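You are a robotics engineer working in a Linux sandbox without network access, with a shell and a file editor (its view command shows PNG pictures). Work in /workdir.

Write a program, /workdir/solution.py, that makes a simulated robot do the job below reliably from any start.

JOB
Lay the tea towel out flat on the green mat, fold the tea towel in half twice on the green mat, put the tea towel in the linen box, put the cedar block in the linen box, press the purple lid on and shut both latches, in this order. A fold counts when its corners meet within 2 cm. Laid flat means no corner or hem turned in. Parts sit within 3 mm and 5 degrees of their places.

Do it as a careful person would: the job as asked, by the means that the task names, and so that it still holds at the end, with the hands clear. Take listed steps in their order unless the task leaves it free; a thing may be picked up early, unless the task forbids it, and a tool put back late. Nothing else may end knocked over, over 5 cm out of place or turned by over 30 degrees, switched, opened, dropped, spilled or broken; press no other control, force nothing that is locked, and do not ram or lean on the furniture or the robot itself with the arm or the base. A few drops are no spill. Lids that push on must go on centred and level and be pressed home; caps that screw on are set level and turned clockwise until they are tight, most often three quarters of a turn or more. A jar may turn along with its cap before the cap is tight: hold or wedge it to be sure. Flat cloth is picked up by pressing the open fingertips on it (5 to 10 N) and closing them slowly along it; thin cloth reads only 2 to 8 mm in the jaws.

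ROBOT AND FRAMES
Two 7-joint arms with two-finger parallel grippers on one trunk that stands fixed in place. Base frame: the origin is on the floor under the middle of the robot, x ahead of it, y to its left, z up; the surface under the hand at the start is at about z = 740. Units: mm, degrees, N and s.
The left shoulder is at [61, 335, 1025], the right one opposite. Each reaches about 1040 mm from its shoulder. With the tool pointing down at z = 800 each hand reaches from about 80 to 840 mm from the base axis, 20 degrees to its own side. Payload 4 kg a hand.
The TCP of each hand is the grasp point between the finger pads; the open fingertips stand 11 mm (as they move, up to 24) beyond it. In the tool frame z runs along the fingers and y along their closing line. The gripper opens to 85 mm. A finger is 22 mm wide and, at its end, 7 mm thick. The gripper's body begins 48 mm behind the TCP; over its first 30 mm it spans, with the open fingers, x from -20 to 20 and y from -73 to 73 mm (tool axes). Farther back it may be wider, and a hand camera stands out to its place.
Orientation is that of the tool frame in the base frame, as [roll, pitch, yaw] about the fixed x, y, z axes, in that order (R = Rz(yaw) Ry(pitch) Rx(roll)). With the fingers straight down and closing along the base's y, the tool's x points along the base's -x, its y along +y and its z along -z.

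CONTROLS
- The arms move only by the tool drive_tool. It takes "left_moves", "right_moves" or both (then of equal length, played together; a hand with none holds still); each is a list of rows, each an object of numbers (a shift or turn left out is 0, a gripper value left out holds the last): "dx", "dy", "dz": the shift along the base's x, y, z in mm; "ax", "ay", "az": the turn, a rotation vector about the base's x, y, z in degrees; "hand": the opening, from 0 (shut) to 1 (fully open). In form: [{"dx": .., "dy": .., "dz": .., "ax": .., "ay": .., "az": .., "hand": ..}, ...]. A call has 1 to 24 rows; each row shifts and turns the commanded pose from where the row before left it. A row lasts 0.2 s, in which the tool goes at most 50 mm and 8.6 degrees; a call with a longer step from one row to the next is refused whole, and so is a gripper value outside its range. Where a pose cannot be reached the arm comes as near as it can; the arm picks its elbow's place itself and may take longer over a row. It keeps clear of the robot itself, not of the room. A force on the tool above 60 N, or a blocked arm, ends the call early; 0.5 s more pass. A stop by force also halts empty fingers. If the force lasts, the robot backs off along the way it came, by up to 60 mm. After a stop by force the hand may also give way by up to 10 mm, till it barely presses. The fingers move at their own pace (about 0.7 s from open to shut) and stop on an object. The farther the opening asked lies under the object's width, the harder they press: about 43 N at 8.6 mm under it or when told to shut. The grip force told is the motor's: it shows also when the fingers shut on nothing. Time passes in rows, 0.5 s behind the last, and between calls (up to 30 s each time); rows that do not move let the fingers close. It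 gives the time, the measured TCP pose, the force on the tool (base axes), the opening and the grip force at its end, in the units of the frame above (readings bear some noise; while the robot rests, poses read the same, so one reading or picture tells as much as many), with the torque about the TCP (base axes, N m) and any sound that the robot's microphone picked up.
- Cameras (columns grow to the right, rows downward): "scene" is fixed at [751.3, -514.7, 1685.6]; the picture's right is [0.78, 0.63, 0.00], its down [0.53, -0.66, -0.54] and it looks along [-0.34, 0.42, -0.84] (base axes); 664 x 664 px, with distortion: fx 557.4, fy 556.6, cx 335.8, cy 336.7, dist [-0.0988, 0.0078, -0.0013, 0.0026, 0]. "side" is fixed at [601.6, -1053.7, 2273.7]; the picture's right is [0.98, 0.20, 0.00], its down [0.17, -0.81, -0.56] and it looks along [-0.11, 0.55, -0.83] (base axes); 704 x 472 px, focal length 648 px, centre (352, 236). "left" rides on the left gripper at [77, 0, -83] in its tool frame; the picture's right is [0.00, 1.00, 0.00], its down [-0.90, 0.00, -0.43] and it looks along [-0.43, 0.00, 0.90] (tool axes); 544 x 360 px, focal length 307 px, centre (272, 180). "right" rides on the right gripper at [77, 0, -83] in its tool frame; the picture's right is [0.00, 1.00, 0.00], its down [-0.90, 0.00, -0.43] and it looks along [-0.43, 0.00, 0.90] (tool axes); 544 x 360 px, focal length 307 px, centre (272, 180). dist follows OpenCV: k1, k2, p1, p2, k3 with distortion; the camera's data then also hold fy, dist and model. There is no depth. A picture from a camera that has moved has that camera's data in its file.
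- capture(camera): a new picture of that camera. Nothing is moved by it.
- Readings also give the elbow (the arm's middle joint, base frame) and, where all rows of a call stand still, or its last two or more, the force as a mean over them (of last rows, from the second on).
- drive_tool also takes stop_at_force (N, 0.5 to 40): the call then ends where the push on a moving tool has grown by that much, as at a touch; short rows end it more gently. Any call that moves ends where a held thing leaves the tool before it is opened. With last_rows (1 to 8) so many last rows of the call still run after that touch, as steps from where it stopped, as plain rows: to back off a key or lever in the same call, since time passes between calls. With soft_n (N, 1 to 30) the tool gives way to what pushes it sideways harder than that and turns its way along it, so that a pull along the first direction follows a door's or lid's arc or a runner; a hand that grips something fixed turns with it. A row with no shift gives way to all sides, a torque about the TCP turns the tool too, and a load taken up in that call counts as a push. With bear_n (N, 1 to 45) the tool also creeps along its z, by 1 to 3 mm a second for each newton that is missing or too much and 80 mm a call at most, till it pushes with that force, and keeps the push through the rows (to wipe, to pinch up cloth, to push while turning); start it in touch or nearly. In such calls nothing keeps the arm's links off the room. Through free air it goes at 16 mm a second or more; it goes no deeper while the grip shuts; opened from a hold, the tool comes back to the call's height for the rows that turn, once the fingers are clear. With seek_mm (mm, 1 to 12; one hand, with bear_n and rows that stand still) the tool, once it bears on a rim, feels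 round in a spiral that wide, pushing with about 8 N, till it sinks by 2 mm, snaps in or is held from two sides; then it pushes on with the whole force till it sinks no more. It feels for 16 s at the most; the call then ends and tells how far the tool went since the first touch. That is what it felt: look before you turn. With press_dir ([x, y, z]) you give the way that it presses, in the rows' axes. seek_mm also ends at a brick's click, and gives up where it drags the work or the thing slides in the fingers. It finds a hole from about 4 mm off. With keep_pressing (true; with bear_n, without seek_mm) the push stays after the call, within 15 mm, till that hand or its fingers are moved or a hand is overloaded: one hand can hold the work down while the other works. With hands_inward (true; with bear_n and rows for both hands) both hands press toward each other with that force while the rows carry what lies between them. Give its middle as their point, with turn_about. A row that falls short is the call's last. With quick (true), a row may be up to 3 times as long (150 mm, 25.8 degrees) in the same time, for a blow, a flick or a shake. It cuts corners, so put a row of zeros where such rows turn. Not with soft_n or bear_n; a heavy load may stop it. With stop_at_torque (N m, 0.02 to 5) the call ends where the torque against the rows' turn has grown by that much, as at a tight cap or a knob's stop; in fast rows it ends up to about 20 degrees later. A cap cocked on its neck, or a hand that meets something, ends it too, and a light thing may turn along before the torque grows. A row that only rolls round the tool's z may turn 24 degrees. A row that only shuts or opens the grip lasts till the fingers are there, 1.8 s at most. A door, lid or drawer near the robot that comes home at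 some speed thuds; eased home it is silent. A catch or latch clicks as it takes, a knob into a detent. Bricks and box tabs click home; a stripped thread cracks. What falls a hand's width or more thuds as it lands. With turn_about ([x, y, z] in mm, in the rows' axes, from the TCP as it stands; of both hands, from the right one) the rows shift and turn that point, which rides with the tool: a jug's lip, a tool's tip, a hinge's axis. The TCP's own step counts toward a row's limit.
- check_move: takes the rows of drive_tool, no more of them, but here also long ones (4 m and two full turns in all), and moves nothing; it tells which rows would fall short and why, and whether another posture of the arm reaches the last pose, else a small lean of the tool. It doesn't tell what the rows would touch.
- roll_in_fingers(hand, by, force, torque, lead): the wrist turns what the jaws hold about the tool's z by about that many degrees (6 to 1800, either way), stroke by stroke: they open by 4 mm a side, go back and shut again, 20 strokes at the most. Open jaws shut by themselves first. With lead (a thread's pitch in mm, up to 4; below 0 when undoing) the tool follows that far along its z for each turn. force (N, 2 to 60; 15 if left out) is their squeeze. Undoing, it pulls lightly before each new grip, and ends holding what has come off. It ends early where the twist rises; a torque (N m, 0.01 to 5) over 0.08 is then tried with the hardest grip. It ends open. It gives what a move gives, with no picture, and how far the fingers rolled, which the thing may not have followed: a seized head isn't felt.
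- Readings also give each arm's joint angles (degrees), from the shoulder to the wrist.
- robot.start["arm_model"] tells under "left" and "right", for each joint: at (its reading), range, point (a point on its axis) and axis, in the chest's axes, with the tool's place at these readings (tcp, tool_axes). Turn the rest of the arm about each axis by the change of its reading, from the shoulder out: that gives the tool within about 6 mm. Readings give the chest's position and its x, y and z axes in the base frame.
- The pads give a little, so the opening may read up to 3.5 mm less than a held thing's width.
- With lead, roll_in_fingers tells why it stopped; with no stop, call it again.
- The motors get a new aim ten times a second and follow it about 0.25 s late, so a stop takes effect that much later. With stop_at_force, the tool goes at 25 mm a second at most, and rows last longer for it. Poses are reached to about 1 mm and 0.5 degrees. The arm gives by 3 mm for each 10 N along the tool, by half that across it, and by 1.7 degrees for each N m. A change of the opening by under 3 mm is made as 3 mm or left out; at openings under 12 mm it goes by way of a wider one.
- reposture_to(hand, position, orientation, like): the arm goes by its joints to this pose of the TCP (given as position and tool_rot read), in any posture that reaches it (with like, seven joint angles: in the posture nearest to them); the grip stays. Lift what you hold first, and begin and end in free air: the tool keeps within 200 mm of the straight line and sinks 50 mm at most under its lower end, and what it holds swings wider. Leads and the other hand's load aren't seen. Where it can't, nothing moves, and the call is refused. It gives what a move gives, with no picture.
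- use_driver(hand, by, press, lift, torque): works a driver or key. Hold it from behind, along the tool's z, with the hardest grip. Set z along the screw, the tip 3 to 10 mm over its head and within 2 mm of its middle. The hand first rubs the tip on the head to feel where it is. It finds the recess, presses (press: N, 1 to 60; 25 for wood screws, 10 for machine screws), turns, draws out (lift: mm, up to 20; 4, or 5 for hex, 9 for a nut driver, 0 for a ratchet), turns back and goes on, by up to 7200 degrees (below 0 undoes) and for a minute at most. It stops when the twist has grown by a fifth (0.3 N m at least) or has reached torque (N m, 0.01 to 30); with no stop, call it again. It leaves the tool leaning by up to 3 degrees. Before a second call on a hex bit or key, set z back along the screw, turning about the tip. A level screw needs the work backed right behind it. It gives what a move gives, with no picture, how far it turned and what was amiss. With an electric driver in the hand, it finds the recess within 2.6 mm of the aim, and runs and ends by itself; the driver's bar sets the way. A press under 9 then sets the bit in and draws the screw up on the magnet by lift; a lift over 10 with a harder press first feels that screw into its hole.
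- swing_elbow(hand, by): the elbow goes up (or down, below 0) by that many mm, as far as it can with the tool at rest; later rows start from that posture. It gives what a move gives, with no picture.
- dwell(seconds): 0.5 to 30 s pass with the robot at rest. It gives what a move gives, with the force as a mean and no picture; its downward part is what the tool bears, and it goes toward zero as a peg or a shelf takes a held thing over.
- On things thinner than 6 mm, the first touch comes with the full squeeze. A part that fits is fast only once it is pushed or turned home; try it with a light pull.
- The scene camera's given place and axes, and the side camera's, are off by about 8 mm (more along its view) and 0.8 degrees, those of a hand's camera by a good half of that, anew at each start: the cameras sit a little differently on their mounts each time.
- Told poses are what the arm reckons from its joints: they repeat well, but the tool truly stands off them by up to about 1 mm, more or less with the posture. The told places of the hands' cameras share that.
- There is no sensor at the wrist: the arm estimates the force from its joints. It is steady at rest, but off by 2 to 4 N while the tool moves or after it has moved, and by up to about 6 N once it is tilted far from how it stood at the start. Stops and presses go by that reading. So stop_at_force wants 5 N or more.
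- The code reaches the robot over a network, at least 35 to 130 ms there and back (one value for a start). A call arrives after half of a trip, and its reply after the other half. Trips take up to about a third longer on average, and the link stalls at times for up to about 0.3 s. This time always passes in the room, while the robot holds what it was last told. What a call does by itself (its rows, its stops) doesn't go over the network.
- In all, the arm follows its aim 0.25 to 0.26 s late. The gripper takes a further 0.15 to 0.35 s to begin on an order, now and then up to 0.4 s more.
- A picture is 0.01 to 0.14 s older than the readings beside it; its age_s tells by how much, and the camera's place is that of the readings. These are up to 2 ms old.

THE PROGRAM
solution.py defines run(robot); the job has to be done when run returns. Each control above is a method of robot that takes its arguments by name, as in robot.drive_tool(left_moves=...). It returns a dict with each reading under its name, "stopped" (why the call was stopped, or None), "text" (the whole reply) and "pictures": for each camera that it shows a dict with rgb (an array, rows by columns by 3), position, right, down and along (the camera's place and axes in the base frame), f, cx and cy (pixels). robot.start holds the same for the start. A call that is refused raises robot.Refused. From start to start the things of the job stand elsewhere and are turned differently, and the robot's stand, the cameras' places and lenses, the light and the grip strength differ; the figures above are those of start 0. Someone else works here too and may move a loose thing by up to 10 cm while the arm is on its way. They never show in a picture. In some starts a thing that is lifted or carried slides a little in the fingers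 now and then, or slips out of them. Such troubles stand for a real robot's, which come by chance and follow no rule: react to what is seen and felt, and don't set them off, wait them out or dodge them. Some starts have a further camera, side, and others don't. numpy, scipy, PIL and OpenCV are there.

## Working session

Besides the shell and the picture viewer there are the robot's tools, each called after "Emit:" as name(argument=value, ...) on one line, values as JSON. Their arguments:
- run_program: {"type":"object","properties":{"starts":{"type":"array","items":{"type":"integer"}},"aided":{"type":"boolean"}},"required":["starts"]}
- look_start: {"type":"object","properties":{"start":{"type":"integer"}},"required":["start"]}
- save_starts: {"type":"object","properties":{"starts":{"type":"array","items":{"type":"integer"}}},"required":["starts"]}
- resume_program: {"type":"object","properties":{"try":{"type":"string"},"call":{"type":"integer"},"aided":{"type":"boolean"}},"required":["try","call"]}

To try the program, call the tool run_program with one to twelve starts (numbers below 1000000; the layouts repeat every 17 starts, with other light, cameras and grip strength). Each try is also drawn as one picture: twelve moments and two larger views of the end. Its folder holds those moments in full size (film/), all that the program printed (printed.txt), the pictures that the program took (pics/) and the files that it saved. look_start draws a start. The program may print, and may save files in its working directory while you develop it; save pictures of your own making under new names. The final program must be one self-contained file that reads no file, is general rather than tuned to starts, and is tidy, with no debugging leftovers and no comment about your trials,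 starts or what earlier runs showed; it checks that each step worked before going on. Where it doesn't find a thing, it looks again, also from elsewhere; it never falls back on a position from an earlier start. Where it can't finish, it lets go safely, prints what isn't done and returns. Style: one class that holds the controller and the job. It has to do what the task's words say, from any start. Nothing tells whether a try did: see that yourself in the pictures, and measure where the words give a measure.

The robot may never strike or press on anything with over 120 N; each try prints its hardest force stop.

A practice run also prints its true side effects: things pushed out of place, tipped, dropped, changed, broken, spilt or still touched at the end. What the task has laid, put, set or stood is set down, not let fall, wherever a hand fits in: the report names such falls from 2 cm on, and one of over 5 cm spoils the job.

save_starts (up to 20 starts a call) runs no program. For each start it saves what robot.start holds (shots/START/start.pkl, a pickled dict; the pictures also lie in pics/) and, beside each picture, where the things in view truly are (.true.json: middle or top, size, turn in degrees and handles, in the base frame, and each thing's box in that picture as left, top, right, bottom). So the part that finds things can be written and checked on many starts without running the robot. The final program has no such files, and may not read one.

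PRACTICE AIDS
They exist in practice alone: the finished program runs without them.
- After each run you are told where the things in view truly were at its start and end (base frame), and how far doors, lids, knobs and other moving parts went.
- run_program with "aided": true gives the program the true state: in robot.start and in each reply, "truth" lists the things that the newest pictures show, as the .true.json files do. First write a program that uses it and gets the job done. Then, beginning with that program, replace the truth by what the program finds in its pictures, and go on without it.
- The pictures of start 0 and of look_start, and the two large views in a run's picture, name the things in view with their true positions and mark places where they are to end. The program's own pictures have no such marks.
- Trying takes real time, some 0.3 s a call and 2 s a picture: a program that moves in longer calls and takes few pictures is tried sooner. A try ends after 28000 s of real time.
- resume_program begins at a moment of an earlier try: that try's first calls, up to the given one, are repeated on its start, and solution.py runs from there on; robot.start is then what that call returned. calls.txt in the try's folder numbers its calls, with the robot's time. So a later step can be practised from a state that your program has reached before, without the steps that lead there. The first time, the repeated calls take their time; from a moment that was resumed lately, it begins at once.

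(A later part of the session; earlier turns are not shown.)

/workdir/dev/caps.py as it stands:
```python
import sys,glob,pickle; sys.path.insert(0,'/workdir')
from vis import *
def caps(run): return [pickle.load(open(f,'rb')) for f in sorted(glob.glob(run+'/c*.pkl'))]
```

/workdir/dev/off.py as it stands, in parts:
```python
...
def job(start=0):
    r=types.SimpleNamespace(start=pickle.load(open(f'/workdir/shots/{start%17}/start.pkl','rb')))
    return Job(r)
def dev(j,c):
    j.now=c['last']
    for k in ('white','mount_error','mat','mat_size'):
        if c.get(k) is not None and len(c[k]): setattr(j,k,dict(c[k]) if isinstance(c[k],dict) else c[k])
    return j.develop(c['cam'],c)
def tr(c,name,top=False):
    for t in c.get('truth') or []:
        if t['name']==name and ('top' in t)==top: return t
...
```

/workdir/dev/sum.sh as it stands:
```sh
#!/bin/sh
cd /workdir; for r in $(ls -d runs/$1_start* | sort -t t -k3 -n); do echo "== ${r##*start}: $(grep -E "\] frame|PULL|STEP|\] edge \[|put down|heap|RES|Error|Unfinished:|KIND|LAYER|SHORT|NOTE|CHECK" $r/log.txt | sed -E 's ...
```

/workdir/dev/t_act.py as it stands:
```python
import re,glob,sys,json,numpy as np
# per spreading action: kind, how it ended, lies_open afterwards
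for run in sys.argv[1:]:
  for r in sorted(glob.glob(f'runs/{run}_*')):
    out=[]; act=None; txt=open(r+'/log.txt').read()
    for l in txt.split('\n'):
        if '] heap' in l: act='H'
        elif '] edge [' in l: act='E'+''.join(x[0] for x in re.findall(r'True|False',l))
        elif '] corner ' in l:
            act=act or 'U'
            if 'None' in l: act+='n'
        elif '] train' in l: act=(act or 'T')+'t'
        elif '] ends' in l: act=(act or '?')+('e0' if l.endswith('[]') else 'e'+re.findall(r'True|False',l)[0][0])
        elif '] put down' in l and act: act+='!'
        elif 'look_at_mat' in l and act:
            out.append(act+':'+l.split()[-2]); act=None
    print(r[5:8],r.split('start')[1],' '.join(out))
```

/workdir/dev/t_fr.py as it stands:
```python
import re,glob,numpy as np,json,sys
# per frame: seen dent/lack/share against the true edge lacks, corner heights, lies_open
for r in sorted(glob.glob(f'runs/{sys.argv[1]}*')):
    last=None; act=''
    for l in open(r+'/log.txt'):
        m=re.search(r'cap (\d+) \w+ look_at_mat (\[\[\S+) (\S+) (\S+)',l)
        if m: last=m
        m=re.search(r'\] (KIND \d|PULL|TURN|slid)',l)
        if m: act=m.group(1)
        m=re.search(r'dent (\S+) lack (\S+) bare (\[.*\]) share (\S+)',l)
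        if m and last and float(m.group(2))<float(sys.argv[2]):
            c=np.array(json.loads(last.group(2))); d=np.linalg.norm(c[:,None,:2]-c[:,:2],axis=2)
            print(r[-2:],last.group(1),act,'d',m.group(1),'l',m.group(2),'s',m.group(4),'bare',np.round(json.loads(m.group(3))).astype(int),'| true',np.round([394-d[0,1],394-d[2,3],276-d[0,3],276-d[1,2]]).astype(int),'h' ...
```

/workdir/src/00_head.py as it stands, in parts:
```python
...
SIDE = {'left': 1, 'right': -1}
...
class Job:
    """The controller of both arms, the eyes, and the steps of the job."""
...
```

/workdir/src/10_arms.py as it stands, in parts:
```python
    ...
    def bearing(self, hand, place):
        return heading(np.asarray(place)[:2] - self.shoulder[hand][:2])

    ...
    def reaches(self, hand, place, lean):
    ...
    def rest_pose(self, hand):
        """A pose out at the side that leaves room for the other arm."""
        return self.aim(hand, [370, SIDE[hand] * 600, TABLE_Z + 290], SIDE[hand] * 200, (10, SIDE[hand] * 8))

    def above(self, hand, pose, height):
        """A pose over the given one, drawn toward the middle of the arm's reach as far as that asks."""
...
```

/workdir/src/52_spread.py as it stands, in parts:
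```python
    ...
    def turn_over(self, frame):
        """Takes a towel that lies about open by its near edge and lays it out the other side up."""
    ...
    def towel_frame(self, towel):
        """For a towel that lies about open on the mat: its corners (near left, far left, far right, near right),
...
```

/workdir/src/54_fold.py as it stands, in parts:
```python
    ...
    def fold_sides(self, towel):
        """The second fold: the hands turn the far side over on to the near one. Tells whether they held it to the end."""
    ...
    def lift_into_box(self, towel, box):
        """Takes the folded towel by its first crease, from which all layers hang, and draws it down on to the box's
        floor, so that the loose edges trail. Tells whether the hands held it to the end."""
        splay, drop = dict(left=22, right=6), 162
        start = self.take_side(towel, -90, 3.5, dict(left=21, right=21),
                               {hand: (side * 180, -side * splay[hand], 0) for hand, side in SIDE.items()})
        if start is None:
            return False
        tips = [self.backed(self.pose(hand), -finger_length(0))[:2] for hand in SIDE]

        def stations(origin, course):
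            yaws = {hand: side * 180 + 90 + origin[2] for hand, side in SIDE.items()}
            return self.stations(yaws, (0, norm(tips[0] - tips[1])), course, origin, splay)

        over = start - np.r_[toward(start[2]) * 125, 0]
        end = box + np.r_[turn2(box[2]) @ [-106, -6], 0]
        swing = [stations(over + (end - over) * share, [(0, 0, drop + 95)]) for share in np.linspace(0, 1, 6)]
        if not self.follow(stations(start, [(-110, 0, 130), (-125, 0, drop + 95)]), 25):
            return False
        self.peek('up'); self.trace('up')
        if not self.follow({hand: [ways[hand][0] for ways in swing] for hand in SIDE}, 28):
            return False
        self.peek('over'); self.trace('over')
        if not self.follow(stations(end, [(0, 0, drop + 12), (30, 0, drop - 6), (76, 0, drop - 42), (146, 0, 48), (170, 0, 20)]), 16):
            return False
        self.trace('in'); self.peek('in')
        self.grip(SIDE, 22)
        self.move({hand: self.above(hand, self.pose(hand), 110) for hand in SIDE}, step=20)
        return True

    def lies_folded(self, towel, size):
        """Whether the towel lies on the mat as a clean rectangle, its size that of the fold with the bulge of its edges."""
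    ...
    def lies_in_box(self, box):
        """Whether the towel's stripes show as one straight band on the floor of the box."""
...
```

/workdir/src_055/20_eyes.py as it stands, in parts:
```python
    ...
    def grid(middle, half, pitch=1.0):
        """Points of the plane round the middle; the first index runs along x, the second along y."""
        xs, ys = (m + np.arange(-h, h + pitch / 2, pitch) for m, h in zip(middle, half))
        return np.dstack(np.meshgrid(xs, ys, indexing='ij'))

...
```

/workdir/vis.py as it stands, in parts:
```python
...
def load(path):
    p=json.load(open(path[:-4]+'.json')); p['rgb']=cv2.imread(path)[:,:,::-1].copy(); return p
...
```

```bash
cd /workdir; python3 - <<'E'
t=open('src/54_fold.py').read()
a="""        self.move({hand: self.above(hand, self.pose(hand), 110) for hand in SIDE}, step=20)
        return True

    def lies_folded"""
assert a in t
t=t.replace(a,"""        self.move(stations(end, [(170, 0, 120)]), step=20)
        return True

    def lies_folded""")
open('src/54_fold.py','w').write(t)
E
cat > dev/mock.py <<'E'
import sys; sys.path.insert(0,'/workdir/dev')
from off import *
class Mock(Job):
    def __init__(s,mat):
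        Job.__init__(s,types.SimpleNamespace(start=pickle.load(open('/workdir/shots/0/start.pkl','rb')))); s.mat=np.array(mat,float); s.P={h:s.rest_pose(h) for h in SIDE}; s.log=[]
    def pose(s,h): return s.P[h].copy()
    def move(s,ways,*a,**o):
        for h,w in ways.items():
            for p in np.atleast_2d(w):
                if not s.reaches(h,p[:3],p[4:]): print('   NOREACH',h,p.round())
                wd=SIDE[h]*(p[3]-s.bearing(h,p))
                if not 8<wd<345: print('   WOUND',h,p.round(),round(wd))
            s.P[h]=np.atleast_2d(w)[-1].astype(float)
        return True
    def drive(s,rows,**o): return True
    def send(s,p,**o): return s.move(p)
    def sweep(s,ways): s.move({h:w[-1][0] for h,w in ways.items()})
    def holds_cloth(s,h): return True
    def layer_left(s,*a): return False
    def look_close(s,h): return s.T
    def corner_again(s,h,c,w): return c
    def draw_taut(s,l): return l
    def peek(s,t): pass
    def say(s,*a): pass
    def trace(s,t,*a): print(' ',t,*[s.P[h].round().astype(int).tolist() for h in SIDE])
def rect(j,mid,size):
    xy=j.grid(j.mat[:2],(230,290)); c=np.all(np.abs(xy-mid)<np.array(size)/2,axis=2); o=xy[c&~ndimage.binary_erosion(c)]
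    return dict(xy=xy,cloth=c,outline=o,area=c.sum(),hidden=np.zeros(len(o),bool),corners=[])
if __name__=='__main__':
  for mat in ((390,-20,0),(390,30,0),(490,-20,0),(490,30,0)):
    j=Mock(mat); print(mat); j.T=rect(j,j.mat[:2]+[-72,-17],(144,204)); print(j.lift_into_box(j.T,j.mat+[35,-348,0]))
    j=Mock(mat); j.trace=lambda *a:0; j.T=rect(j,j.mat[:2]+[0,-17],(284,204)); print(j.fold_sides(j.T))
    j=Mock(mat); j.trace=lambda *a:0; j.T=rect(j,j.mat[:2]+[-8,0],(276,394)); j.turn_over(j.towel_frame(j.T)); print(j.P['left'].round())
E
python3 dev/mock.py; cat > /tmp/t.py <<'E'
import sys,re; sys.path.insert(0,'/workdir/dev')
from off import *
for s,i in ((60,50),(61,47),(63,46),(64,42),(67,39)):
    r=f'runs/055_start{s}'; i=int(re.findall(r'cap (\d+) right look_at',open(r+'/log.txt').read())[-1]); j=job(s); c=pickle.load(open(f'{r}/c{i:03d}.pkl','rb')); p=dev(j,c); j.look_at=lambda *a:p
    print(j.lies_in_box(np.r_[tr(c,'linen box')['centre'][:2],0]))
E
python3 /tmp/t.py
```

```text
(390, -20, 0)
  swept [377, -101, 774, 180, -22, 10] [265, -101, 773, -180, 6, 10]
  up [377, -13, 1022, 180, -22, 0] [265, -13, 1024, -180, 6, 0]
  over [319, -315, 1022, 270, 0, -22] [319, -427, 1024, -90, 0, 6]
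  in [489, -315, 785, 270, 0, -22] [489, -427, 787, -90, 0, 6]
True
True
[485. 168. 885.  90.   0.   0.]
(390, 30, 0)
  swept [377, -51, 774, 180, -22, 10] [265, -51, 773, -180, 6, 10]
  up [377, 37, 1022, 180, -22, 0] [265, 37, 1024, -180, 6, 0]
  over [319, -265, 1022, 270, 0, -22] [319, -377, 1024, -90, 0, 6]
  in [489, -265, 785, 270, 0, -22] [489, -377, 787, -90, 0, 6]
True
True
[485. 218. 885.  90.   0.   0.]
(490, -20, 0)
   NOREACH left [ 477. -101.  774.  180.  -22.   10.]
  swept [477, -101, 774, 180, -22, 10] [365, -101, 773, -180, 6, 10]
   NOREACH left [ 477.  -13. 1022.  180.  -22.   -0.]
  up [477, -13, 1022, 180, -22, 0] [365, -13, 1024, -180, 6, 0]
   NOREACH left [ 477.  -13. 1022.  180.  -22.   -0.]
  over [419, -315, 1022, 270, 0, -22] [419, -427, 1024, -90, 0, 6]
  in [586, -312, 784, 270, 6, -30] [589, -427, 787, -90, 0, 6]
True
True
[585. 168. 885.  90.   0.   0.]
(490, 30, 0)
  swept [477, -51, 774, 180, -22, 10] [365, -51, 773, -180, 6, 10]
  up [477, 37, 1022, 180, -22, 0] [365, 37, 1024, -180, 6, 0]
  over [419, -265, 1022, 270, 0, -22] [419, -377, 1024, -90, 0, 6]
  in [588, -264, 785, 270, 1, -24] [589, -377, 787, -90, 0, 6]
True
True
[585. 218. 885.  90.   0.   0.]
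CHECK stripes 3590 3590 [147.42082214  41.97444153]
True
CHECK stripes 3429 3399 [143.42144775  41.4744873 ]
True
CHECK stripes 3319 3265 [147.15371704  47.51839066]
True
CHECK stripes 3265 3265 [146.51473999  42.07125092]
True
CHECK stripes 2960 2960 [144.45329285  46.06800461]
True
```

Emit:
run_program(starts=[1,3,4,6,10,11,13,15,16,56,68,82], aided=true)

```text
start 1: the program ran to its end; ended at 431 s after 225 calls; force stops 0; side effects: none; picture: runs/056_start1/film.png
truly, at the start (base frame, mm): tea towel middle [680.0, -32.0, 763.0], its own corners [[689.0, 81.0, 742.0], [627.0, -49.0, 741.0], [682.0, -138.0, 741.0], [767.0, 14.0, 742.0]], 20% lying open; green mat top [440.0, 30.0, 743.0], turned -90.0 degrees; linen box top [475.0, -318.0, 744.0], turned -180.0 degrees; cedar block middle [641.0, 254.0, 749.0], turned -107.0 degrees; linen box lid middle [440.0, 388.0, 749.0], turned -180.0 degrees; linen box middle [475.0, -318.0, 775.0], turned -180.0 degrees; linen box right latch middle [312.0, -318.0, 784.0], turned to 118.0 degrees (shut 0.0, open 120.0); linen box left latch middle [639.0, -318.0, 784.0], turned to 118.0 degrees (shut 0.0, open 120.0); tennis ball middle [700.0, -206.0, 778.0], turned 95.0 degrees; ball dish middle [700.0, -206.0, 755.0], turned -85.0 degrees
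truly, at the end (base frame, mm): tea towel middle [434.0, 35.0, 745.0], its own corners [[565.0, -168.0, 751.0], [569.0, 222.0, 758.0], [302.0, 238.0, 744.0], [293.0, -158.0, 744.0]], 99% lying open; green mat top [440.0, 30.0, 743.0], turned -90.0 degrees; linen box top [475.0, -318.0, 744.0], turned -180.0 degrees; cedar block middle [641.0, 254.0, 749.0], turned -107.0 degrees; linen box lid middle [440.0, 388.0, 749.0], turned -180.0 degrees; linen box right latch middle [312.0, -318.0, 784.0], turned to 118.0 degrees (shut 0.0, open 120.0); linen box middle [475.0, -318.0, 775.0], turned -180.0 degrees
truly, parts that move: linen box right latch turns from 0 (shut) to 120 (open) degrees: 118 at the start, 118 to 118 on the way, 118 at the end; linen box left latch turns from 0 (shut) to 120 (open) degrees: 118 at the start, 118 to 118 on the way, 118 at the end

start 3: the program ran to its end; ended at 507 s after 256 calls; force stops 0; side effects: none; picture: runs/056_start3/film.png
truly, at the start (base frame, mm): tea towel middle [712.0, -70.0, 765.0], its own corners [[715.0, 52.0, 742.0], [656.0, -86.0, 742.0], [730.0, -184.0, 741.0], [749.0, 6.0, 741.0]], 21% lying open; green mat top [390.0, -20.0, 743.0], turned -90.0 degrees; linen box top [425.0, -368.0, 744.0], turned -180.0 degrees; cedar block middle [678.0, 266.0, 749.0], turned -152.0 degrees; linen box lid middle [390.0, 338.0, 749.0], turned -180.0 degrees; linen box middle [425.0, -368.0, 775.0], turned -180.0 degrees; linen box left latch middle [589.0, -368.0, 784.0], turned to 118.0 degrees (shut 0.0, open 120.0); tennis ball middle [688.0, -258.0, 778.0], turned 61.0 degrees; linen box right latch middle [262.0, -368.0, 784.0], turned to 118.0 degrees (shut 0.0, open 120.0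); ball dish middle [688.0, -258.0, 755.0], turned -119.0 degrees
truly, at the end (base frame, mm): tea towel middle [274.0, -21.0, 749.0], its own corners [[226.0, 216.0, 755.0], [409.0, -108.0, 750.0], [288.0, -232.0, 744.0], [401.0, 46.0, 744.0]], 52% lying open; green mat top [390.0, -20.0, 743.0], turned -90.0 degrees; linen box top [425.0, -368.0, 744.0], turned -180.0 degrees; cedar block middle [678.0, 266.0, 749.0], turned -152.0 degrees; linen box lid middle [390.0, 338.0, 749.0], turned -180.0 degrees; linen box middle [425.0, -368.0, 775.0], turned -180.0 degrees; linen box right latch middle [262.0, -368.0, 784.0], turned to 118.0 degrees (shut 0.0, open 120.0); linen box left latch middle [588.0, -368.0, 784.0], turned to 118.0 degrees (shut 0.0, open 120.0); yellow t-shirt middle [725.0, -634.0, 776.0], its own corners (two of the hem, then the upper outer ends) [[656.0, -636.0, 745.0], [713.0, -634.0, 745.0], [753.0, -731.0, 745.0], [665.0, -556.0, 750.0]], the middle of its top edge [832.0, -649.0, 746.0], 21% lying open
truly, parts that move: linen box left latch turns from 0 (shut) to 120 (open) degrees: 118 at the start, 118 to 118 on the way, 118 at the end; linen box right latch turns from 0 (shut) to 120 (open) degrees: 118 at the start, 118 to 118 on the way, 118 at the end

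start 4: the program ran to its end; ended at 437 s after 201 calls; force stops 0; side effects: none; picture: runs/056_start4/film.png
truly, at the start (base frame, mm): tea towel middle [728.0, 49.0, 762.0], its own corners [[764.0, 155.0, 741.0], [674.0, 38.0, 742.0], [698.0, -61.0, 741.0], [778.0, 96.0, 742.0]], 18% lying open; green mat top [390.0, 30.0, 743.0], turned -90.0 degrees; linen box top [425.0, -318.0, 744.0], turned 180.0 degrees; cedar block middle [720.0, 334.0, 749.0], turned -77.0 degrees; linen box lid middle [390.0, 388.0, 749.0], turned 180.0 degrees; linen box middle [425.0, -318.0, 775.0], turned 180.0 degrees; linen box left latch middle [588.0, -318.0, 784.0], turned to 118.0 degrees (shut 0.0, open 120.0); linen box right latch middle [262.0, -318.0, 784.0], turned to 118.0 degrees (shut 0.0, open 120.0); tennis ball middle [703.0, -185.0, 778.0], turned 106.0 degrees; ball dish middle [703.0, -185.0, 755.0], turned -74.0 degrees
truly, at the end (base frame, mm): tea towel middle [389.0, 24.0, 745.0], its own corners [[517.0, 228.0, 749.0], [523.0, -160.0, 759.0], [266.0, -179.0, 744.0], [243.0, 214.0, 744.0]], 99% lying open; green mat top [390.0, 30.0, 743.0], turned -90.0 degrees; linen box top [425.0, -318.0, 744.0], turned 180.0 degrees; cedar block middle [720.0, 334.0, 749.0], turned -77.0 degrees; linen box lid middle [390.0, 388.0, 749.0], turned -180.0 degrees; linen box middle [425.0, -318.0, 775.0], turned 180.0 degrees; linen box right latch middle [262.0, -318.0, 784.0], turned to 118.0 degrees (shut 0.0, open 120.0); linen box left latch middle [588.0, -318.0, 784.0], turned to 118.0 degrees (shut 0.0, open 120.0); yellow t-shirt middle [725.0, -584.0, 776.0], its own corners (two of the hem, then the upper outer ends) [[655.0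, -586.0, 745.0], [713.0, -584.0, 745.0], [752.0, -681.0, 745.0], [664.0, -506.0, 750.0]], the middle of its top edge [831.0, -600.0, 746.0], 21% lying open; wash basket middle [730.0, -595.0, 777.0], turned -90.0 degrees
truly, parts that move: linen box left latch turns from 0 (shut) to 120 (open) degrees: 118 at the start, 118 to 118 on the way, 118 at the end; linen box right latch turns from 0 (shut) to 120 (open) degrees: 118 at the start, 118 to 118 on the way, 118 at the end

start 6: the program ran to its end; ended at 557 s after 289 calls; force stops 0; side effects: none; picture: runs/056_start6/film.png
truly, at the start (base frame, mm): tea towel middle [680.0, -46.0, 761.0], its own corners [[730.0, 59.0, 742.0], [624.0, -48.0, 741.0], [655.0, -152.0, 741.0], [780.0, -15.0, 741.0]], 22% lying open; green mat top [390.0, -20.0, 743.0], turned -90.0 degrees; linen box top [425.0, -368.0, 744.0], turned -180.0 degrees; cedar block middle [782.0, 122.0, 749.0], turned 177.0 degrees; linen box lid middle [390.0, 338.0, 749.0], turned -180.0 degrees; linen box left latch middle [589.0, -368.0, 784.0], turned to 118.0 degrees (shut 0.0, open 120.0); linen box middle [425.0, -368.0, 775.0], turned -180.0 degrees; tennis ball middle [650.0, -253.0, 778.0], turned 85.0 degrees; ball dish middle [650.0, -253.0, 755.0], turned -95.0 degrees; linen box right latch middle [262.0, -368.0, 784.0], turned to 118.0 degrees (shut 0.0, open 120.0)
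truly, at the end (base frame, mm): tea towel middle [509.0, 8.0, 752.0], its own corners [[399.0, -59.0, 744.0], [433.0, -59.0, 744.0], [539.0, 163.0, 757.0], [546.0, 145.0, 756.0]], 32% lying open; green mat top [390.0, -20.0, 743.0], turned -90.0 degrees; linen box top [425.0, -368.0, 744.0], turned -180.0 degrees; cedar block middle [782.0, 122.0, 749.0], turned 177.0 degrees; linen box lid middle [390.0, 338.0, 749.0], turned -180.0 degrees; linen box middle [425.0, -368.0, 775.0], turned -180.0 degrees; linen box right latch middle [262.0, -368.0, 784.0], turned to 118.0 degrees (shut 0.0, open 120.0); linen box left latch middle [589.0, -368.0, 784.0], turned to 118.0 degrees (shut 0.0, open 120.0); yellow t-shirt middle [725.0, -634.0, 776.0], its own corners (two of the hem, then the upper outer ends) [[656.0, -636.0, 745.0], [713.0, -634.0, 745.0], [753.0, -731.0, 745.0], [665.0, -556.0, 750.0]], the middle of its top edge [832.0, -649.0, 746.0], 21% lying open
truly, parts that move: linen box left latch turns from 0 (shut) to 120 (open) degrees: 118 at the start, 118 to 118 on the way, 118 at the end; linen box right latch turns from 0 (shut) to 120 (open) degrees: 118 at the start, 118 to 118 on the way, 118 at the end

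start 10: the program ran to its end; ended at 452 s after 227 calls; force stops 0; side effects: none; picture: runs/056_start10/film.png
truly, at the start (base frame, mm): tea towel middle [670.0, -5.0, 764.0], its own corners [[673.0, 114.0, 741.0], [617.0, -29.0, 741.0], [665.0, -136.0, 741.0], [753.0, 62.0, 741.0]], 24% lying open; green mat top [390.0, -20.0, 743.0], turned -90.0 degrees; linen box top [425.0, -368.0, 744.0], turned -180.0 degrees; cedar block middle [642.0, 279.0, 749.0], turned 56.0 degrees; linen box lid middle [390.0, 338.0, 749.0], turned -180.0 degrees; linen box middle [425.0, -368.0, 775.0], turned -180.0 degrees; linen box left latch middle [589.0, -368.0, 784.0], turned to 118.0 degrees (shut 0.0, open 120.0); tennis ball middle [672.0, -289.0, 778.0], turned 64.0 degrees; ball dish middle [672.0, -289.0, 755.0], turned -116.0 degrees; linen box right latch middle [262.0, -368.0, 784.0], turned to 118.0 degrees (shut 0.0, open 120.0)
truly, at the end (base frame, mm): tea towel middle [377.0, -20.0, 744.0], its own corners [[242.0, -219.0, 748.0], [242.0, 172.0, 744.0], [515.0, 177.0, 751.0], [512.0, -214.0, 758.0]], 100% lying open; green mat top [390.0, -20.0, 743.0], turned -90.0 degrees; linen box top [425.0, -368.0, 744.0], turned -180.0 degrees; cedar block middle [642.0, 279.0, 749.0], turned 56.0 degrees; linen box lid middle [390.0, 338.0, 749.0], turned -180.0 degrees; linen box middle [425.0, -368.0, 775.0], turned -180.0 degrees; linen box right latch middle [262.0, -368.0, 784.0], turned to 118.0 degrees (shut 0.0, open 120.0); linen box left latch middle [589.0, -368.0, 784.0], turned to 118.0 degrees (shut 0.0, open 120.0); yellow t-shirt middle [725.0, -634.0, 776.0], its own corners (two of the hem, then the upper outer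 ends) [[656.0, -636.0, 745.0], [713.0, -634.0, 745.0], [753.0, -731.0, 745.0], [665.0, -556.0, 750.0]], the middle of its top edge [832.0, -649.0, 746.0], 21% lying open
truly, parts that move: linen box left latch turns from 0 (shut) to 120 (open) degrees: 118 at the start, 118 to 118 on the way, 118 at the end; linen box right latch turns from 0 (shut) to 120 (open) degrees: 118 at the start, 118 to 118 on the way, 118 at the end

start 11: the program ran to its end; ended at 499 s after 250 calls; force stops 0; side effects: none; picture: runs/056_start11/film.png
truly, at the start (base frame, mm): tea towel middle [798.0, 42.0, 761.0], its own corners [[824.0, 157.0, 742.0], [753.0, 31.0, 741.0], [829.0, -73.0, 741.0], [903.0, 103.0, 741.0]], 22% lying open; green mat top [490.0, 30.0, 743.0], turned -90.0 degrees; linen box top [525.0, -318.0, 744.0], turned 180.0 degrees; cedar block middle [710.0, 303.0, 749.0], turned -112.0 degrees; linen box lid middle [490.0, 388.0, 749.0], turned 180.0 degrees; linen box middle [525.0, -318.0, 775.0], turned 180.0 degrees; linen box right latch middle [362.0, -318.0, 784.0], turned to 118.0 degrees (shut 0.0, open 120.0); linen box left latch middle [688.0, -318.0, 784.0], turned to 118.0 degrees (shut 0.0, open 120.0); tennis ball middle [760.0, -161.0, 778.0], turned 82.0 degrees; ball dish middle [760.0, -161.0, 755.0], turned -98.0 degrees
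truly, at the end (base frame, mm): tea towel middle [549.0, 31.0, 746.0], its own corners [[427.0, 236.0, 745.0], [444.0, -134.0, 744.0], [605.0, -146.0, 746.0], [616.0, 169.0, 749.0]], 82% lying open; green mat top [490.0, 30.0, 743.0], turned -90.0 degrees; linen box top [538.0, -341.0, 744.0], turned -170.0 degrees; cedar block middle [710.0, 303.0, 749.0], turned -112.0 degrees; linen box lid middle [490.0, 388.0, 749.0], turned 180.0 degrees; linen box right latch middle [377.0, -368.0, 784.0], turned to 120.0 degrees (shut 0.0, open 120.0); linen box middle [538.0, -341.0, 775.0], turned -170.0 degrees
truly, parts that move: linen box right latch turns from 0 (shut) to 120 (open) degrees: 118 at the start, 118 to 120 on the way, 120 at the end; linen box left latch turns from 0 (shut) to 120 (open) degrees: 118 at the start, 118 to 120 on the way, 120 at the end

start 13: the program ran to its end; ended at 440 s after 202 calls; force stops 0; side effects: none; picture: runs/056_start13/film.png
truly, at the start (base frame, mm): tea towel middle [646.0, -45.0, 760.0], its own corners [[657.0, 72.0, 742.0], [591.0, -55.0, 741.0], [674.0, -171.0, 741.0], [701.0, 29.0, 741.0]], 25% lying open; green mat top [390.0, -20.0, 743.0], turned -90.0 degrees; linen box top [425.0, -368.0, 744.0], turned -180.0 degrees; cedar block middle [726.0, 128.0, 749.0], turned -56.0 degrees; linen box lid middle [390.0, 338.0, 749.0], turned -180.0 degrees; linen box left latch middle [589.0, -368.0, 784.0], turned to 118.0 degrees (shut 0.0, open 120.0); linen box middle [425.0, -368.0, 775.0], turned -180.0 degrees; tennis ball middle [693.0, -222.0, 778.0], turned 79.0 degrees; ball dish middle [693.0, -222.0, 755.0], turned -101.0 degrees; linen box right latch middle [262.0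, -368.0, 784.0], turned to 118.0 degrees (shut 0.0, open 120.0); pawn middle [395.0, 727.0, 760.0], turned -83.0 degrees; die middle [452.0, 727.0, 751.0], turned -85.0 degrees; pawn middle [395.0, 783.0, 760.0], turned -97.0 degrees; dice shaker middle [515.0, 727.0, 760.0], turned -87.0 degrees; counter tub middle [452.0, 783.0, 757.0], turned -92.0 degrees
truly, at the end (base frame, mm): tea towel middle [440.0, -21.0, 745.0], its own corners [[312.0, 180.0, 746.0], [361.0, -178.0, 745.0], [523.0, -215.0, 746.0], [565.0, 119.0, 741.0]], 83% lying open; green mat top [390.0, -20.0, 743.0], turned -90.0 degrees; linen box top [425.0, -368.0, 744.0], turned -180.0 degrees; cedar block middle [726.0, 128.0, 749.0], turned -56.0 degrees; linen box lid middle [390.0, 338.0, 749.0], turned -180.0 degrees; linen box middle [425.0, -368.0, 775.0], turned -180.0 degrees; linen box right latch middle [262.0, -368.0, 784.0], turned to 118.0 degrees (shut 0.0, open 120.0); linen box left latch middle [589.0, -368.0, 784.0], turned to 118.0 degrees (shut 0.0, open 120.0); yellow t-shirt middle [725.0, -634.0, 776.0], its own corners (two of the hem, then the upper outer ends) [[656.0, -636.0, 745.0], [713.0, -634.0, 745.0], [753.0, -731.0, 745.0], [665.0, -556.0, 750.0]], the middle of its top edge [832.0, -649.0, 746.0], 21% lying open
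truly, parts that move: linen box left latch turns from 0 (shut) to 120 (open) degrees: 118 at the start, 118 to 118 on the way, 118 at the end; linen box right latch turns from 0 (shut) to 120 (open) degrees: 118 at the start, 118 to 118 on the way, 118 at the end

start 15: the program ran to its end; ended at 460 s after 224 calls; force stops 0; side effects: none; picture: runs/056_start15/film.png
truly, at the start (base frame, mm): tea towel middle [728.0, -29.0, 763.0], its own corners [[778.0, 82.0, 741.0], [676.0, -26.0, 741.0], [721.0, -145.0, 741.0], [842.0, -6.0, 741.0]], 25% lying open; green mat top [390.0, -20.0, 743.0], turned -90.0 degrees; linen box top [425.0, -368.0, 744.0], turned -180.0 degrees; cedar block middle [693.0, 212.0, 749.0], turned -49.0 degrees; linen box lid middle [390.0, 338.0, 749.0], turned -180.0 degrees; linen box middle [425.0, -368.0, 775.0], turned -180.0 degrees; linen box left latch middle [589.0, -368.0, 784.0], turned to 118.0 degrees (shut 0.0, open 120.0); tennis ball middle [685.0, -281.0, 778.0], turned 82.0 degrees; linen box right latch middle [262.0, -368.0, 784.0], turned to 118.0 degrees (shut 0.0, open 120.0); ball dish middle [685.0, -281.0, 755.0], turned -98.0 degrees
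truly, at the end (base frame, mm): tea towel middle [393.0, -23.0, 745.0], its own corners [[524.0, 171.0, 760.0], [524.0, -210.0, 757.0], [257.0, -221.0, 744.0], [260.0, 171.0, 752.0]], 99% lying open; green mat top [390.0, -20.0, 743.0], turned -90.0 degrees; linen box top [436.0, -376.0, 744.0], turned -175.0 degrees; cedar block middle [693.0, 212.0, 749.0], turned -49.0 degrees; linen box lid middle [390.0, 338.0, 749.0], turned -180.0 degrees; linen box right latch middle [273.0, -392.0, 784.0], turned to 120.0 degrees (shut 0.0, open 120.0); linen box middle [436.0, -376.0, 775.0], turned -175.0 degrees; linen box left latch middle [598.0, -361.0, 784.0], turned to 120.0 degrees (shut 0.0, open 120.0); yellow t-shirt middle [725.0, -634.0, 776.0], its own corners (two of the hem, then the upper outer ends) [[656.0, -636.0, 745.0], [713.0, -634.0, 745.0], [753.0, -731.0, 745.0], [665.0, -556.0, 750.0]], the middle of its top edge [832.0, -649.0, 746.0], 21% lying open
truly, parts that move: linen box left latch turns from 0 (shut) to 120 (open) degrees: 118 at the start, 118 to 120 on the way, 120 at the end; linen box right latch turns from 0 (shut) to 120 (open) degrees: 118 at the start, 118 to 120 on the way, 120 at the end

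start 16: the program ran to its end; ended at 317 s after 152 calls; force stops 0; side effects: none; picture: runs/056_start16/film.png
truly, at the start (base frame, mm): tea towel middle [701.0, 41.0, 760.0], its own corners [[709.0, 160.0, 741.0], [646.0, 36.0, 741.0], [686.0, -75.0, 741.0], [786.0, 116.0, 741.0]], 26% lying open; green mat top [440.0, 30.0, 743.0], turned -90.0 degrees; linen box top [475.0, -318.0, 744.0], turned 180.0 degrees; cedar block middle [792.0, 166.0, 749.0], turned -175.0 degrees; linen box lid middle [440.0, 388.0, 749.0], turned 180.0 degrees; linen box middle [475.0, -318.0, 775.0], turned 180.0 degrees; linen box left latch middle [638.0, -318.0, 784.0], turned to 118.0 degrees (shut 0.0, open 120.0); tennis ball middle [690.0, -233.0, 778.0], turned 100.0 degrees; ball dish middle [690.0, -233.0, 755.0], turned -80.0 degrees; linen box right latch middle [312.0, -318.0, 784.0], turned to 118.0 degrees (shut 0.0, open 120.0); pawn middle [445.0, 777.0, 760.0], turned -83.0 degrees; die middle [502.0, 777.0, 751.0], turned -85.0 degrees; pawn middle [445.0, 833.0, 760.0], turned -97.0 degrees; counter tub middle [502.0, 833.0, 757.0], turned -92.0 degrees; dice shaker middle [565.0, 777.0, 760.0], turned -87.0 degrees
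truly, at the end (base frame, mm): tea towel middle [475.0, -333.0, 750.0], its own corners [[432.0, -390.0, 745.0], [382.0, -375.0, 744.0], [389.0, -390.0, 776.0], [394.0, -404.0, 782.0]], 26% lying open; green mat top [440.0, 30.0, 743.0], turned -90.0 degrees; linen box top [475.0, -318.0, 744.0], turned -180.0 degrees; cedar block middle [792.0, 166.0, 749.0], turned -175.0 degrees; linen box lid middle [440.0, 388.0, 749.0], turned 180.0 degrees; linen box middle [475.0, -318.0, 775.0], turned -180.0 degrees; linen box right latch middle [312.0, -318.0, 784.0], turned to 118.1 degrees (shut 0.0, open 120.0); linen box left latch middle [638.0, -318.0, 784.0], turned to 118.1 degrees (shut 0.0, open 120.0); tennis ball middle [690.0, -233.0, 778.0], turned 100.0 degrees; pawn middle [445.0, 777.0, 760.0], turned -83.0 degrees; ball dish middle [690.0, -233.0, 755.0], turned -80.0 degrees; die middle [502.0, 777.0, 751.0], turned -85.0 degrees; pawn middle [445.0, 833.0, 760.0], turned -97.0 degrees; dice shaker middle [565.0, 777.0, 760.0], turned -87.0 degrees; counter tub middle [502.0, 833.0, 757.0], turned -92.0 degrees; yellow t-shirt middle [775.0, -584.0, 776.0], its own corners (two of the hem, then the upper outer ends) [[705.0, -586.0, 745.0], [763.0, -584.0, 745.0], [802.0, -681.0, 745.0], [714.0, -506.0, 750.0]], the middle of its top edge [881.0, -600.0, 746.0], 21% lying open
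truly, parts that move: linen box left latch turns from 0 (shut) to 120 (open) degrees: 118 at the start, 118 to 118.1 on the way, 118.1 at the end; linen box right latch turns from 0 (shut) to 120 (open) degrees: 118 at the start, 118 to 118.1 on the way, 118.1 at the end

start 56: the program ran to its end; ended at 509 s after 256 calls; force stops 0; side effects: none; picture: runs/056_start56/film.png
truly, at the start (base frame, mm): tea towel middle [771.0, -15.0, 762.0], its own corners [[732.0, 114.0, 742.0], [717.0, -34.0, 741.0], [834.0, -85.0, 741.0], [838.0, 53.0, 741.0]], 23% lying open; green mat top [490.0, 30.0, 743.0], turned -90.0 degrees; linen box top [525.0, -318.0, 744.0], turned -180.0 degrees; cedar block middle [746.0, 441.0, 749.0], turned -73.0 degrees; linen box lid middle [490.0, 388.0, 749.0], turned -180.0 degrees; linen box middle [525.0, -318.0, 775.0], turned -180.0 degrees; linen box right latch middle [362.0, -318.0, 784.0], turned to 118.0 degrees (shut 0.0, open 120.0); linen box left latch middle [689.0, -318.0, 784.0], turned to 118.0 degrees (shut 0.0, open 120.0); tennis ball middle [750.0, -274.0, 778.0], turned 108.0 degrees; ball dish middle [750.0, -274.0, 755.0], turned -72.0 degrees
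truly, at the end (base frame, mm): tea towel middle [554.0, 24.0, 746.0], its own corners [[613.0, 198.0, 746.0], [609.0, -141.0, 746.0], [439.0, -178.0, 744.0], [437.0, 206.0, 756.0]], 80% lying open; green mat top [490.0, 30.0, 743.0], turned -90.0 degrees; linen box top [525.0, -318.0, 744.0], turned -180.0 degrees; cedar block middle [746.0, 441.0, 749.0], turned -73.0 degrees; linen box lid middle [490.0, 388.0, 749.0], turned -180.0 degrees; linen box right latch middle [362.0, -318.0, 784.0], turned to 118.0 degrees (shut 0.0, open 120.0); linen box middle [525.0, -318.0, 775.0], turned -180.0 degrees
truly, parts that move: linen box right latch turns from 0 (shut) to 120 (open) degrees: 118 at the start, 118 to 118 on the way, 118 at the end; linen box left latch turns from 0 (shut) to 120 (open) degrees: 118 at the start, 118 to 118 on the way, 118 at the end

start 68: the program ran to its end; ended at 483 s after 244 calls; force stops 0; side effects: none; picture: runs/056_start68/film.png
truly, at the start (base frame, mm): tea towel middle [700.0, -63.0, 762.0], its own corners [[757.0, 39.0, 742.0], [650.0, -60.0, 741.0], [682.0, -189.0, 742.0], [801.0, -45.0, 741.0]], 24% lying open; green mat top [390.0, -20.0, 743.0], turned -90.0 degrees; linen box top [425.0, -368.0, 744.0], turned -180.0 degrees; cedar block middle [664.0, 218.0, 749.0], turned -156.0 degrees; linen box lid middle [390.0, 338.0, 749.0], turned -180.0 degrees; linen box middle [425.0, -368.0, 775.0], turned -180.0 degrees; linen box left latch middle [589.0, -368.0, 784.0], turned to 118.0 degrees (shut 0.0, open 120.0); tennis ball middle [656.0, -239.0, 778.0], turned 125.0 degrees; linen box right latch middle [262.0, -368.0, 784.0], turned to 118.0 degrees (shut 0.0, open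 120.0); ball dish middle [656.0, -239.0, 755.0], turned -55.0 degrees
truly, at the end (base frame, mm): tea towel middle [414.0, 30.0, 759.0], its own corners [[523.0, -25.0, 750.0], [524.0, -26.0, 748.0], [412.0, 145.0, 748.0], [398.0, 152.0, 744.0]], 21% lying open; green mat top [390.0, -20.0, 743.0], turned -90.0 degrees; linen box top [425.0, -368.0, 744.0], turned -180.0 degrees; cedar block middle [664.0, 218.0, 749.0], turned -156.0 degrees; linen box lid middle [390.0, 338.0, 749.0], turned -180.0 degrees; linen box middle [425.0, -368.0, 775.0], turned -180.0 degrees; linen box right latch middle [262.0, -368.0, 784.0], turned to 118.0 degrees (shut 0.0, open 120.0); linen box left latch middle [589.0, -368.0, 784.0], turned to 118.0 degrees (shut 0.0, open 120.0); yellow t-shirt middle [725.0, -634.0, 776.0], its own corners (two of the hem, then the upper outer ends) [[656.0, -636.0, 745.0], [713.0, -634.0, 745.0], [753.0, -731.0, 745.0], [665.0, -556.0, 750.0]], the middle of its top edge [832.0, -649.0, 746.0], 21% lying open
truly, parts that move: linen box left latch turns from 0 (shut) to 120 (open) degrees: 118 at the start, 118 to 118 on the way, 118 at the end; linen box right latch turns from 0 (shut) to 120 (open) degrees: 118 at the start, 118 to 118 on the way, 118 at the end

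start 82: the program ran to its end; ended at 496 s after 248 calls; force stops 0; side effects: none; picture: runs/056_start82/film.png
truly, at the start (base frame, mm): tea towel middle [794.0, -31.0, 763.0], its own corners [[759.0, 87.0, 741.0], [748.0, -57.0, 742.0], [829.0, -145.0, 741.0], [855.0, 42.0, 741.0]], 21% lying open; green mat top [490.0, -20.0, 743.0], turned -90.0 degrees; linen box top [525.0, -368.0, 744.0], turned -180.0 degrees; cedar block middle [682.0, 319.0, 749.0], turned 175.0 degrees; linen box lid middle [490.0, 338.0, 749.0], turned -180.0 degrees; linen box right latch middle [362.0, -368.0, 784.0], turned to 118.0 degrees (shut 0.0, open 120.0); linen box middle [525.0, -368.0, 775.0], turned -180.0 degrees; linen box left latch middle [689.0, -368.0, 784.0], turned to 118.0 degrees (shut 0.0, open 120.0)
truly, at the end (base frame, mm): tea towel middle [542.0, -14.0, 748.0], its own corners [[440.0, 190.0, 744.0], [436.0, -185.0, 744.0], [628.0, -207.0, 748.0], [630.0, 153.0, 768.0]], 74% lying open; green mat top [490.0, -20.0, 743.0], turned -90.0 degrees; linen box top [525.0, -368.0, 744.0], turned -180.0 degrees; cedar block middle [682.0, 319.0, 749.0], turned 175.0 degrees; linen box lid middle [490.0, 338.0, 749.0], turned -180.0 degrees; linen box right latch middle [362.0, -369.0, 784.0], turned to 118.1 degrees (shut 0.0, open 120.0); linen box middle [525.0, -368.0, 775.0], turned -180.0 degrees
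truly, parts that move: linen box right latch turns from 0 (shut) to 120 (open) degrees: 118 at the start, 118 to 118.1 on the way, 118.1 at the end; linen box left latch turns from 0 (shut) to 120 (open) degrees: 118 at the start, 118 to 118.1 on the way, 118.1 at the end
```

```bash
cd /workdir; dev/sum.sh 056 520 | sed 's/K3/K/g; s/ put down \[[^]]*\]/!/g'; python3 dev/t_act.py 056
```

```text
== 1: 18 heap|d16 l52 s80|K|d3 l3 s102|168 FLAT|212 F1 True|RES1 [4,5]|214 CHECK [282,202] 98|240 F2 True|RES2 [4,10,19,10,19]|244 CHECK [203,141] 97|SHORT right|SHORT right|SHORT right|SHORT right|SHORT left|SHORT right|SHORT left|SHORT right|LAYER LEFT ['right'] [0]|SHORT right|SHORT right|SHORT left|SHORT right|SHORT left|SHORT right|SHORT left|SHORT right|SHORT left|SHORT right|284 IN False|284!|RES2 [4,4,26,27,30]|292 CHECK [205,142] 91|292 CHECK [205,142] 91|d6 l53 s84|K|<run_path>.Unfini
== 3: 17 heap|d13 l56 s80|K|d7 l15 s98|K|d0 l3 s101|205 FLAT|249 F1 True|RES1 [9,15]|252 CHECK [281,202] 99|SHORT left|SHORT right|285 F2 True|RES2 [34,8,30,22,34]|288 CHECK [204,149] 92|288 CHECK [204,149] 92|499!|<run_path>.Unfinished: the tea towel is not laid flat|
== 4: 17 heap|99!|184!|266!|d13 l48 s84|K|d5 l10 s100|P|<run_path>.Unfinished: the tea towel is not laid flat|
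== 6: 20 heap|d8 l53 s83|K|d6 l7 s101|P|d5 l0 s102|214 FLAT|258 F1 True|RES1 [3,5]|261 CHECK [286,202] 97|296 F2 True|RES2 [3,9,13,22,22]|300 CHECK [206,148] 95|SHORT left|SHORT right|SHORT left|SHORT right|SHORT left|SHORT right|LAYER LEFT ['left','right'] [0,0]|SHORT left|SHORT right|SHORT right|SHORT left|SHORT right|SHORT left|SHORT right|LAYER LEFT ['left','right'] [0,0]|SHORT left|SHORT right|SHORT left|SHORT right|SHORT left|SHORT right|SHORT left|SHORT right|LAYER LEFT ['left','right'] [0,0]|SHORT left|SHORT rig
== 10: 17 heap|d10 l67 s82|K|d8 l6 s99|K|d5 l5 s100|217 FLAT|274 F1 True|RES1 [6,8]|276 CHECK [283,202] 98|300 F2 True|RES2 [26,9,37,19,37]|304 CHECK [205,149] 93|304 CHECK [205,149] 93|d15 l54 s80|K|<run_path>.Unfinished: the tea towel is not laid flat|
== 11: 16 heap|d29 l47 s83|K|d16 l19 s93|K|d8 l5 s102|K|d25 l36 s87|K|d11 l23 s101|K|d13 l35 s86|K|d31 l60 s87|NOTE stopped in row 7 (right hand):|NOTE stopped in row 2 (right hand):|<run_path>.Unfinished: the tea towel is not laid flat|
== 13: 30 heap|122!|NOTE stopped in row 14 (left hand):|315!|<run_path>.Unfinished: the tea towel is not laid flat|
== 15: 18 heap|64!|NOTE stopped in row 3 (right hand):|NOTE stopped in row 2 (right hand):|NOTE stopped in row 2 (right hand):|SHORT right|SHORT right|NOTE stopped in row 3 (right hand):|SHORT right|167!|SHORT right|d17 l66 s84|K|<run_path>.Unfinished: the tea towel is not laid flat|
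== 16: 29 heap|d7 l52 s83|K|d5 l1 s101|188 FLAT|227 F1 True|RES1 [4,4]|230 CHECK [285,203] 98|259 F2 True|RES2 [3,8,13,18,18]|263 CHECK [205,142] 98|309 IN True|316 CHECK stripes 3489 3420 [147,43]|RES3 [52,16,54,36,54]|
== 56: 15 heap|d7 l60 s80|K|d8 l1 s101|K|d8 l17 s99|K|d8 l6 s101|K|d5 l13 s99|P|d3 l8 s100|322 FLAT|SHORT right|SHORT right|368 F1 True|RES1 [8,15]|372 CHECK [284,202] 97|396 F2 True|RES2 [161,4,8,156,161]|400 CHECK [207,156] 86|400 CHECK [207,156] 86|<run_path>.Unfinished: the tea towel is not laid flat|
== 68: 14 heap|d17 l43 s83|K|d3 l13 s100|P|d5 l10 s102|K|d10 l2 s101|K|d3 l11 s101|P|d3 l6 s102|293 FLAT|338 F1 True|RES1 [4,26]|341 CHECK [281,203] 97|364 F2 True|RES2 [2,21,8,21,21]|367 CHECK [203,143] 97|SHORT left|SHORT right|SHORT left|SHORT left|SHORT right|LAYER LEFT ['right'] [0]|SHORT right|SHORT right|LAYER LEFT ['right'] [2]|SHORT right|SHORT right|SHORT right|LAYER LEFT ['right'] [1]|SHORT right|422 IN False|422!|RES2 [3,14,7,13,14]|434 CHECK [170,162] 79|434 CHECK [170,162] 79|464 put down
== 82: 14 heap|d22 l34 s93|K|d9 l0 s102|K|d8 l-0 s101|K|d8 l4 s101|K|d8 l3 s102|K|d9 l4 s102|K|d9 l0 s103|NOTE stopped in row 2 (left hand): |<run_path>.Unfinished: the tea towel is not laid flat|
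056 1 HteT:0.8 UteT:0.8
056 10 HteT:0.8 UteT:0.8
056 11 HteT:0.8 UteT:0.8
056 13 Hte0!:0.6 UteT:0.4 Ut!:0.6 UteT:0.8
056 15 Hnnt!:0.2 Unt!:0.3 UteT:0.8 UteT:0.8
056 16 HteT:0.8
056 3 HteT:0.8 UnnteT:0.7 Ute0!:0.5
056 4 Hte0!:0.5 Ut!:0.5 Unte0!:0.6 UteT:0.8
056 56 HteT:0.8 UteT:0.8
056 6 HteT:0.8 Unte0!:0.3
056 68 HteT:0.8 Ut!:0.2
056 82 HteT:0.9 UteF:0.7
```

```bash
cd /workdir; python3 dev/t_fr.py 056 24 | cut -c1-110; for s in 82 56 11; do grep -E "cap .* look_at_mat" runs/056_start$s/log.txt | awk '{printf "%s ", $4}'; echo; done
```

```text
t1 20 KIND 3 d 3.1 l 3.0 s 102.2 bare [4 4 4 4] | true [0 1 4 1] h [0 1 3 0] 1.0 top 11.0
10 20 KIND 3 d 8.7 l 6.6 s 99.6 bare [4 4 4 4] | true [-1 11 -1  1] h [ 0  8  2 -3] 1.0 top 11.0
10 24 KIND 3 d 5.9 l 5.3 s 100.2 bare [4 4 4 4] | true [ 7 -3  1  2] h [6 0 4 1] 1.0 top 6.0
11 20 KIND 3 d 16.6 l 19.7 s 93.3 bare [3 0 0 0] | true [11 37 18 35] h [ 1 12 13 16] 0.9 top 38.0
11 24 KIND 3 d 8.8 l 5.2 s 102.2 bare [0 4 0 0] | true [14 -1  1  7] h [8 0 0 0] 1.0 top 14.0
11 32 KIND 3 d 11.0 l 23.2 s 101.4 bare [2 3 0 4] | true [56 -1  3 31] h [12 17  0  0] 1.0 top 17.0
16 20 KIND 3 d 5.0 l 1.5 s 101.7 bare [3 2 3 3] | true [-2  3  1  8] h [ 0  2 10  0] 1.0 top 11.0
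t3 20 KIND 3 d 7.2 l 15.7 s 98.4 bare [4 4 0 4] | true [-3 27  0  3] h [0 5 3 0] 1.0 top 16.0
t3 24 KIND 3 d 0.3 l 3.3 s 101.9 bare [4 4 4 4] | true [10  4  7 10] h [ 8 15 11 10] 1.0 top 15.0
t4 34 KIND 3 d 5.1 l 10.6 s 100.5 bare [4 3 0 4] | true [ 6 -1  1 18] h [ 5 15  1  0] 1.0 top 15.0
56 20 KIND 3 d 8.9 l 1.0 s 101.8 bare [4 0 4 4] | true [-3 19  8  5] h [ 0  8 13  0] 1.0 top 13.0
56 24 KIND 3 d 8.4 l 17.5 s 99.0 bare [3 3 4 4] | true [ 9  4 28  0] h [10  0  0 10] 1.0 top 17.0
56 28 KIND 3 d 8.7 l 6.8 s 101.4 bare [4 0 4 4] | true [ 3 17  4 13] h [ 0 15 14  0] 1.0 top 15.0
56 32 KIND 3 d 5.4 l 13.4 s 99.1 bare [3 3 3 4] | true [18  4  7  9] h [ 6  0  0 10] 1.0 top 10.0
56 33 PULL d 3.9 l 8.5 s 100.4 bare [3 4 3 4] | true [ 8 10  6  7] h [ 6  0  0 10] 1.0 top 10.0
t6 20 KIND 3 d 6.8 l 7.2 s 101.5 bare [3 0 4 4] | true [ 0 14  5 15] h [ 0  0 16  0] 1.0 top 17.0
t6 21 PULL d 5.7 l 0.9 s 102.5 bare [3 0 4 4] | true [2 8 3 7] h [ 0  0 13  0] 1.0 top 13.0
68 20 KIND 3 d 3.4 l 13.9 s 100.3 bare [0 2 4 0] | true [ 3 19  2 16] h [ 0  1 17  0] 1.0 top 17.0
68 21 PULL d 5.3 l 10.8 s 102.2 bare [2 2 3 0] | true [7 5 3 8] h [ 0  1 14  0] 1.0 top 14.0
68 25 KIND 3 d 10.7 l 2.9 s 101.2 bare [0 2 3 3] | true [16 13 16  6] h [ 3 12  0  0] 1.0 top 12.0
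68 29 KIND 3 d 3.5 l 11.5 s 101.5 bare [0 2 4 0] | true [ 3 13 19 12] h [ 3  0 17 14] 1.0 top 17.0
68 30 PULL d 3.9 l 6.9 s 102.0 bare [0 3 2 3] | true [ 3 15 19  2] h [ 3  0  9 14] 1.0 top 14.0
82 20 KIND 3 d 9.0 l 0.2 s 102.7 bare [4 0 4 4] | true [ 1 24 13  1] h [0 2 1 0] 1.0 top 9.0
82 24 KIND 3 d 8.1 l -0.0 s 101.9 bare [0 3 4 4] | true [ 6 14 11  4] h [ 8 11  7 12] 1.0 top 12.0
82 28 KIND 3 d 8.9 l 4.5 s 101.9 bare [4 0 4 4] | true [-2 15  8  7] h [0 0 6 0] 1.0 top 14.0
82 32 KIND 3 d 8.3 l 3.7 s 102.1 bare [0 3 4 4] | true [ 5  8 11 10] h [ 6 14  5 10] 1.0 top 14.0
82 36 KIND 3 d 9.9 l 4.0 s 102.9 bare [4 0 4 3] | true [-1 17 10  2] h [1 0 2 0] 1.0 top 14.0
82 40 KIND 3 d 9.8 l 0.5 s 103.3 bare [0 3 4 4] | true [ 3 11 12  7] h [ 5 13  7  9] 1.0 top 13.0
16 20 24 28 32 36 40 46 
16 20 24 28 32 33 37 43 50 
16 20 24 28 32 36 40 47 
```

```bash
cd /workdir; python3 dev/t_caps.py 056 370 4 82:16,20,24,28 56:20,24,28,32 11:16,20,28,36 10:20 3:20 6:20 68:25
```

```text
(no output)
```

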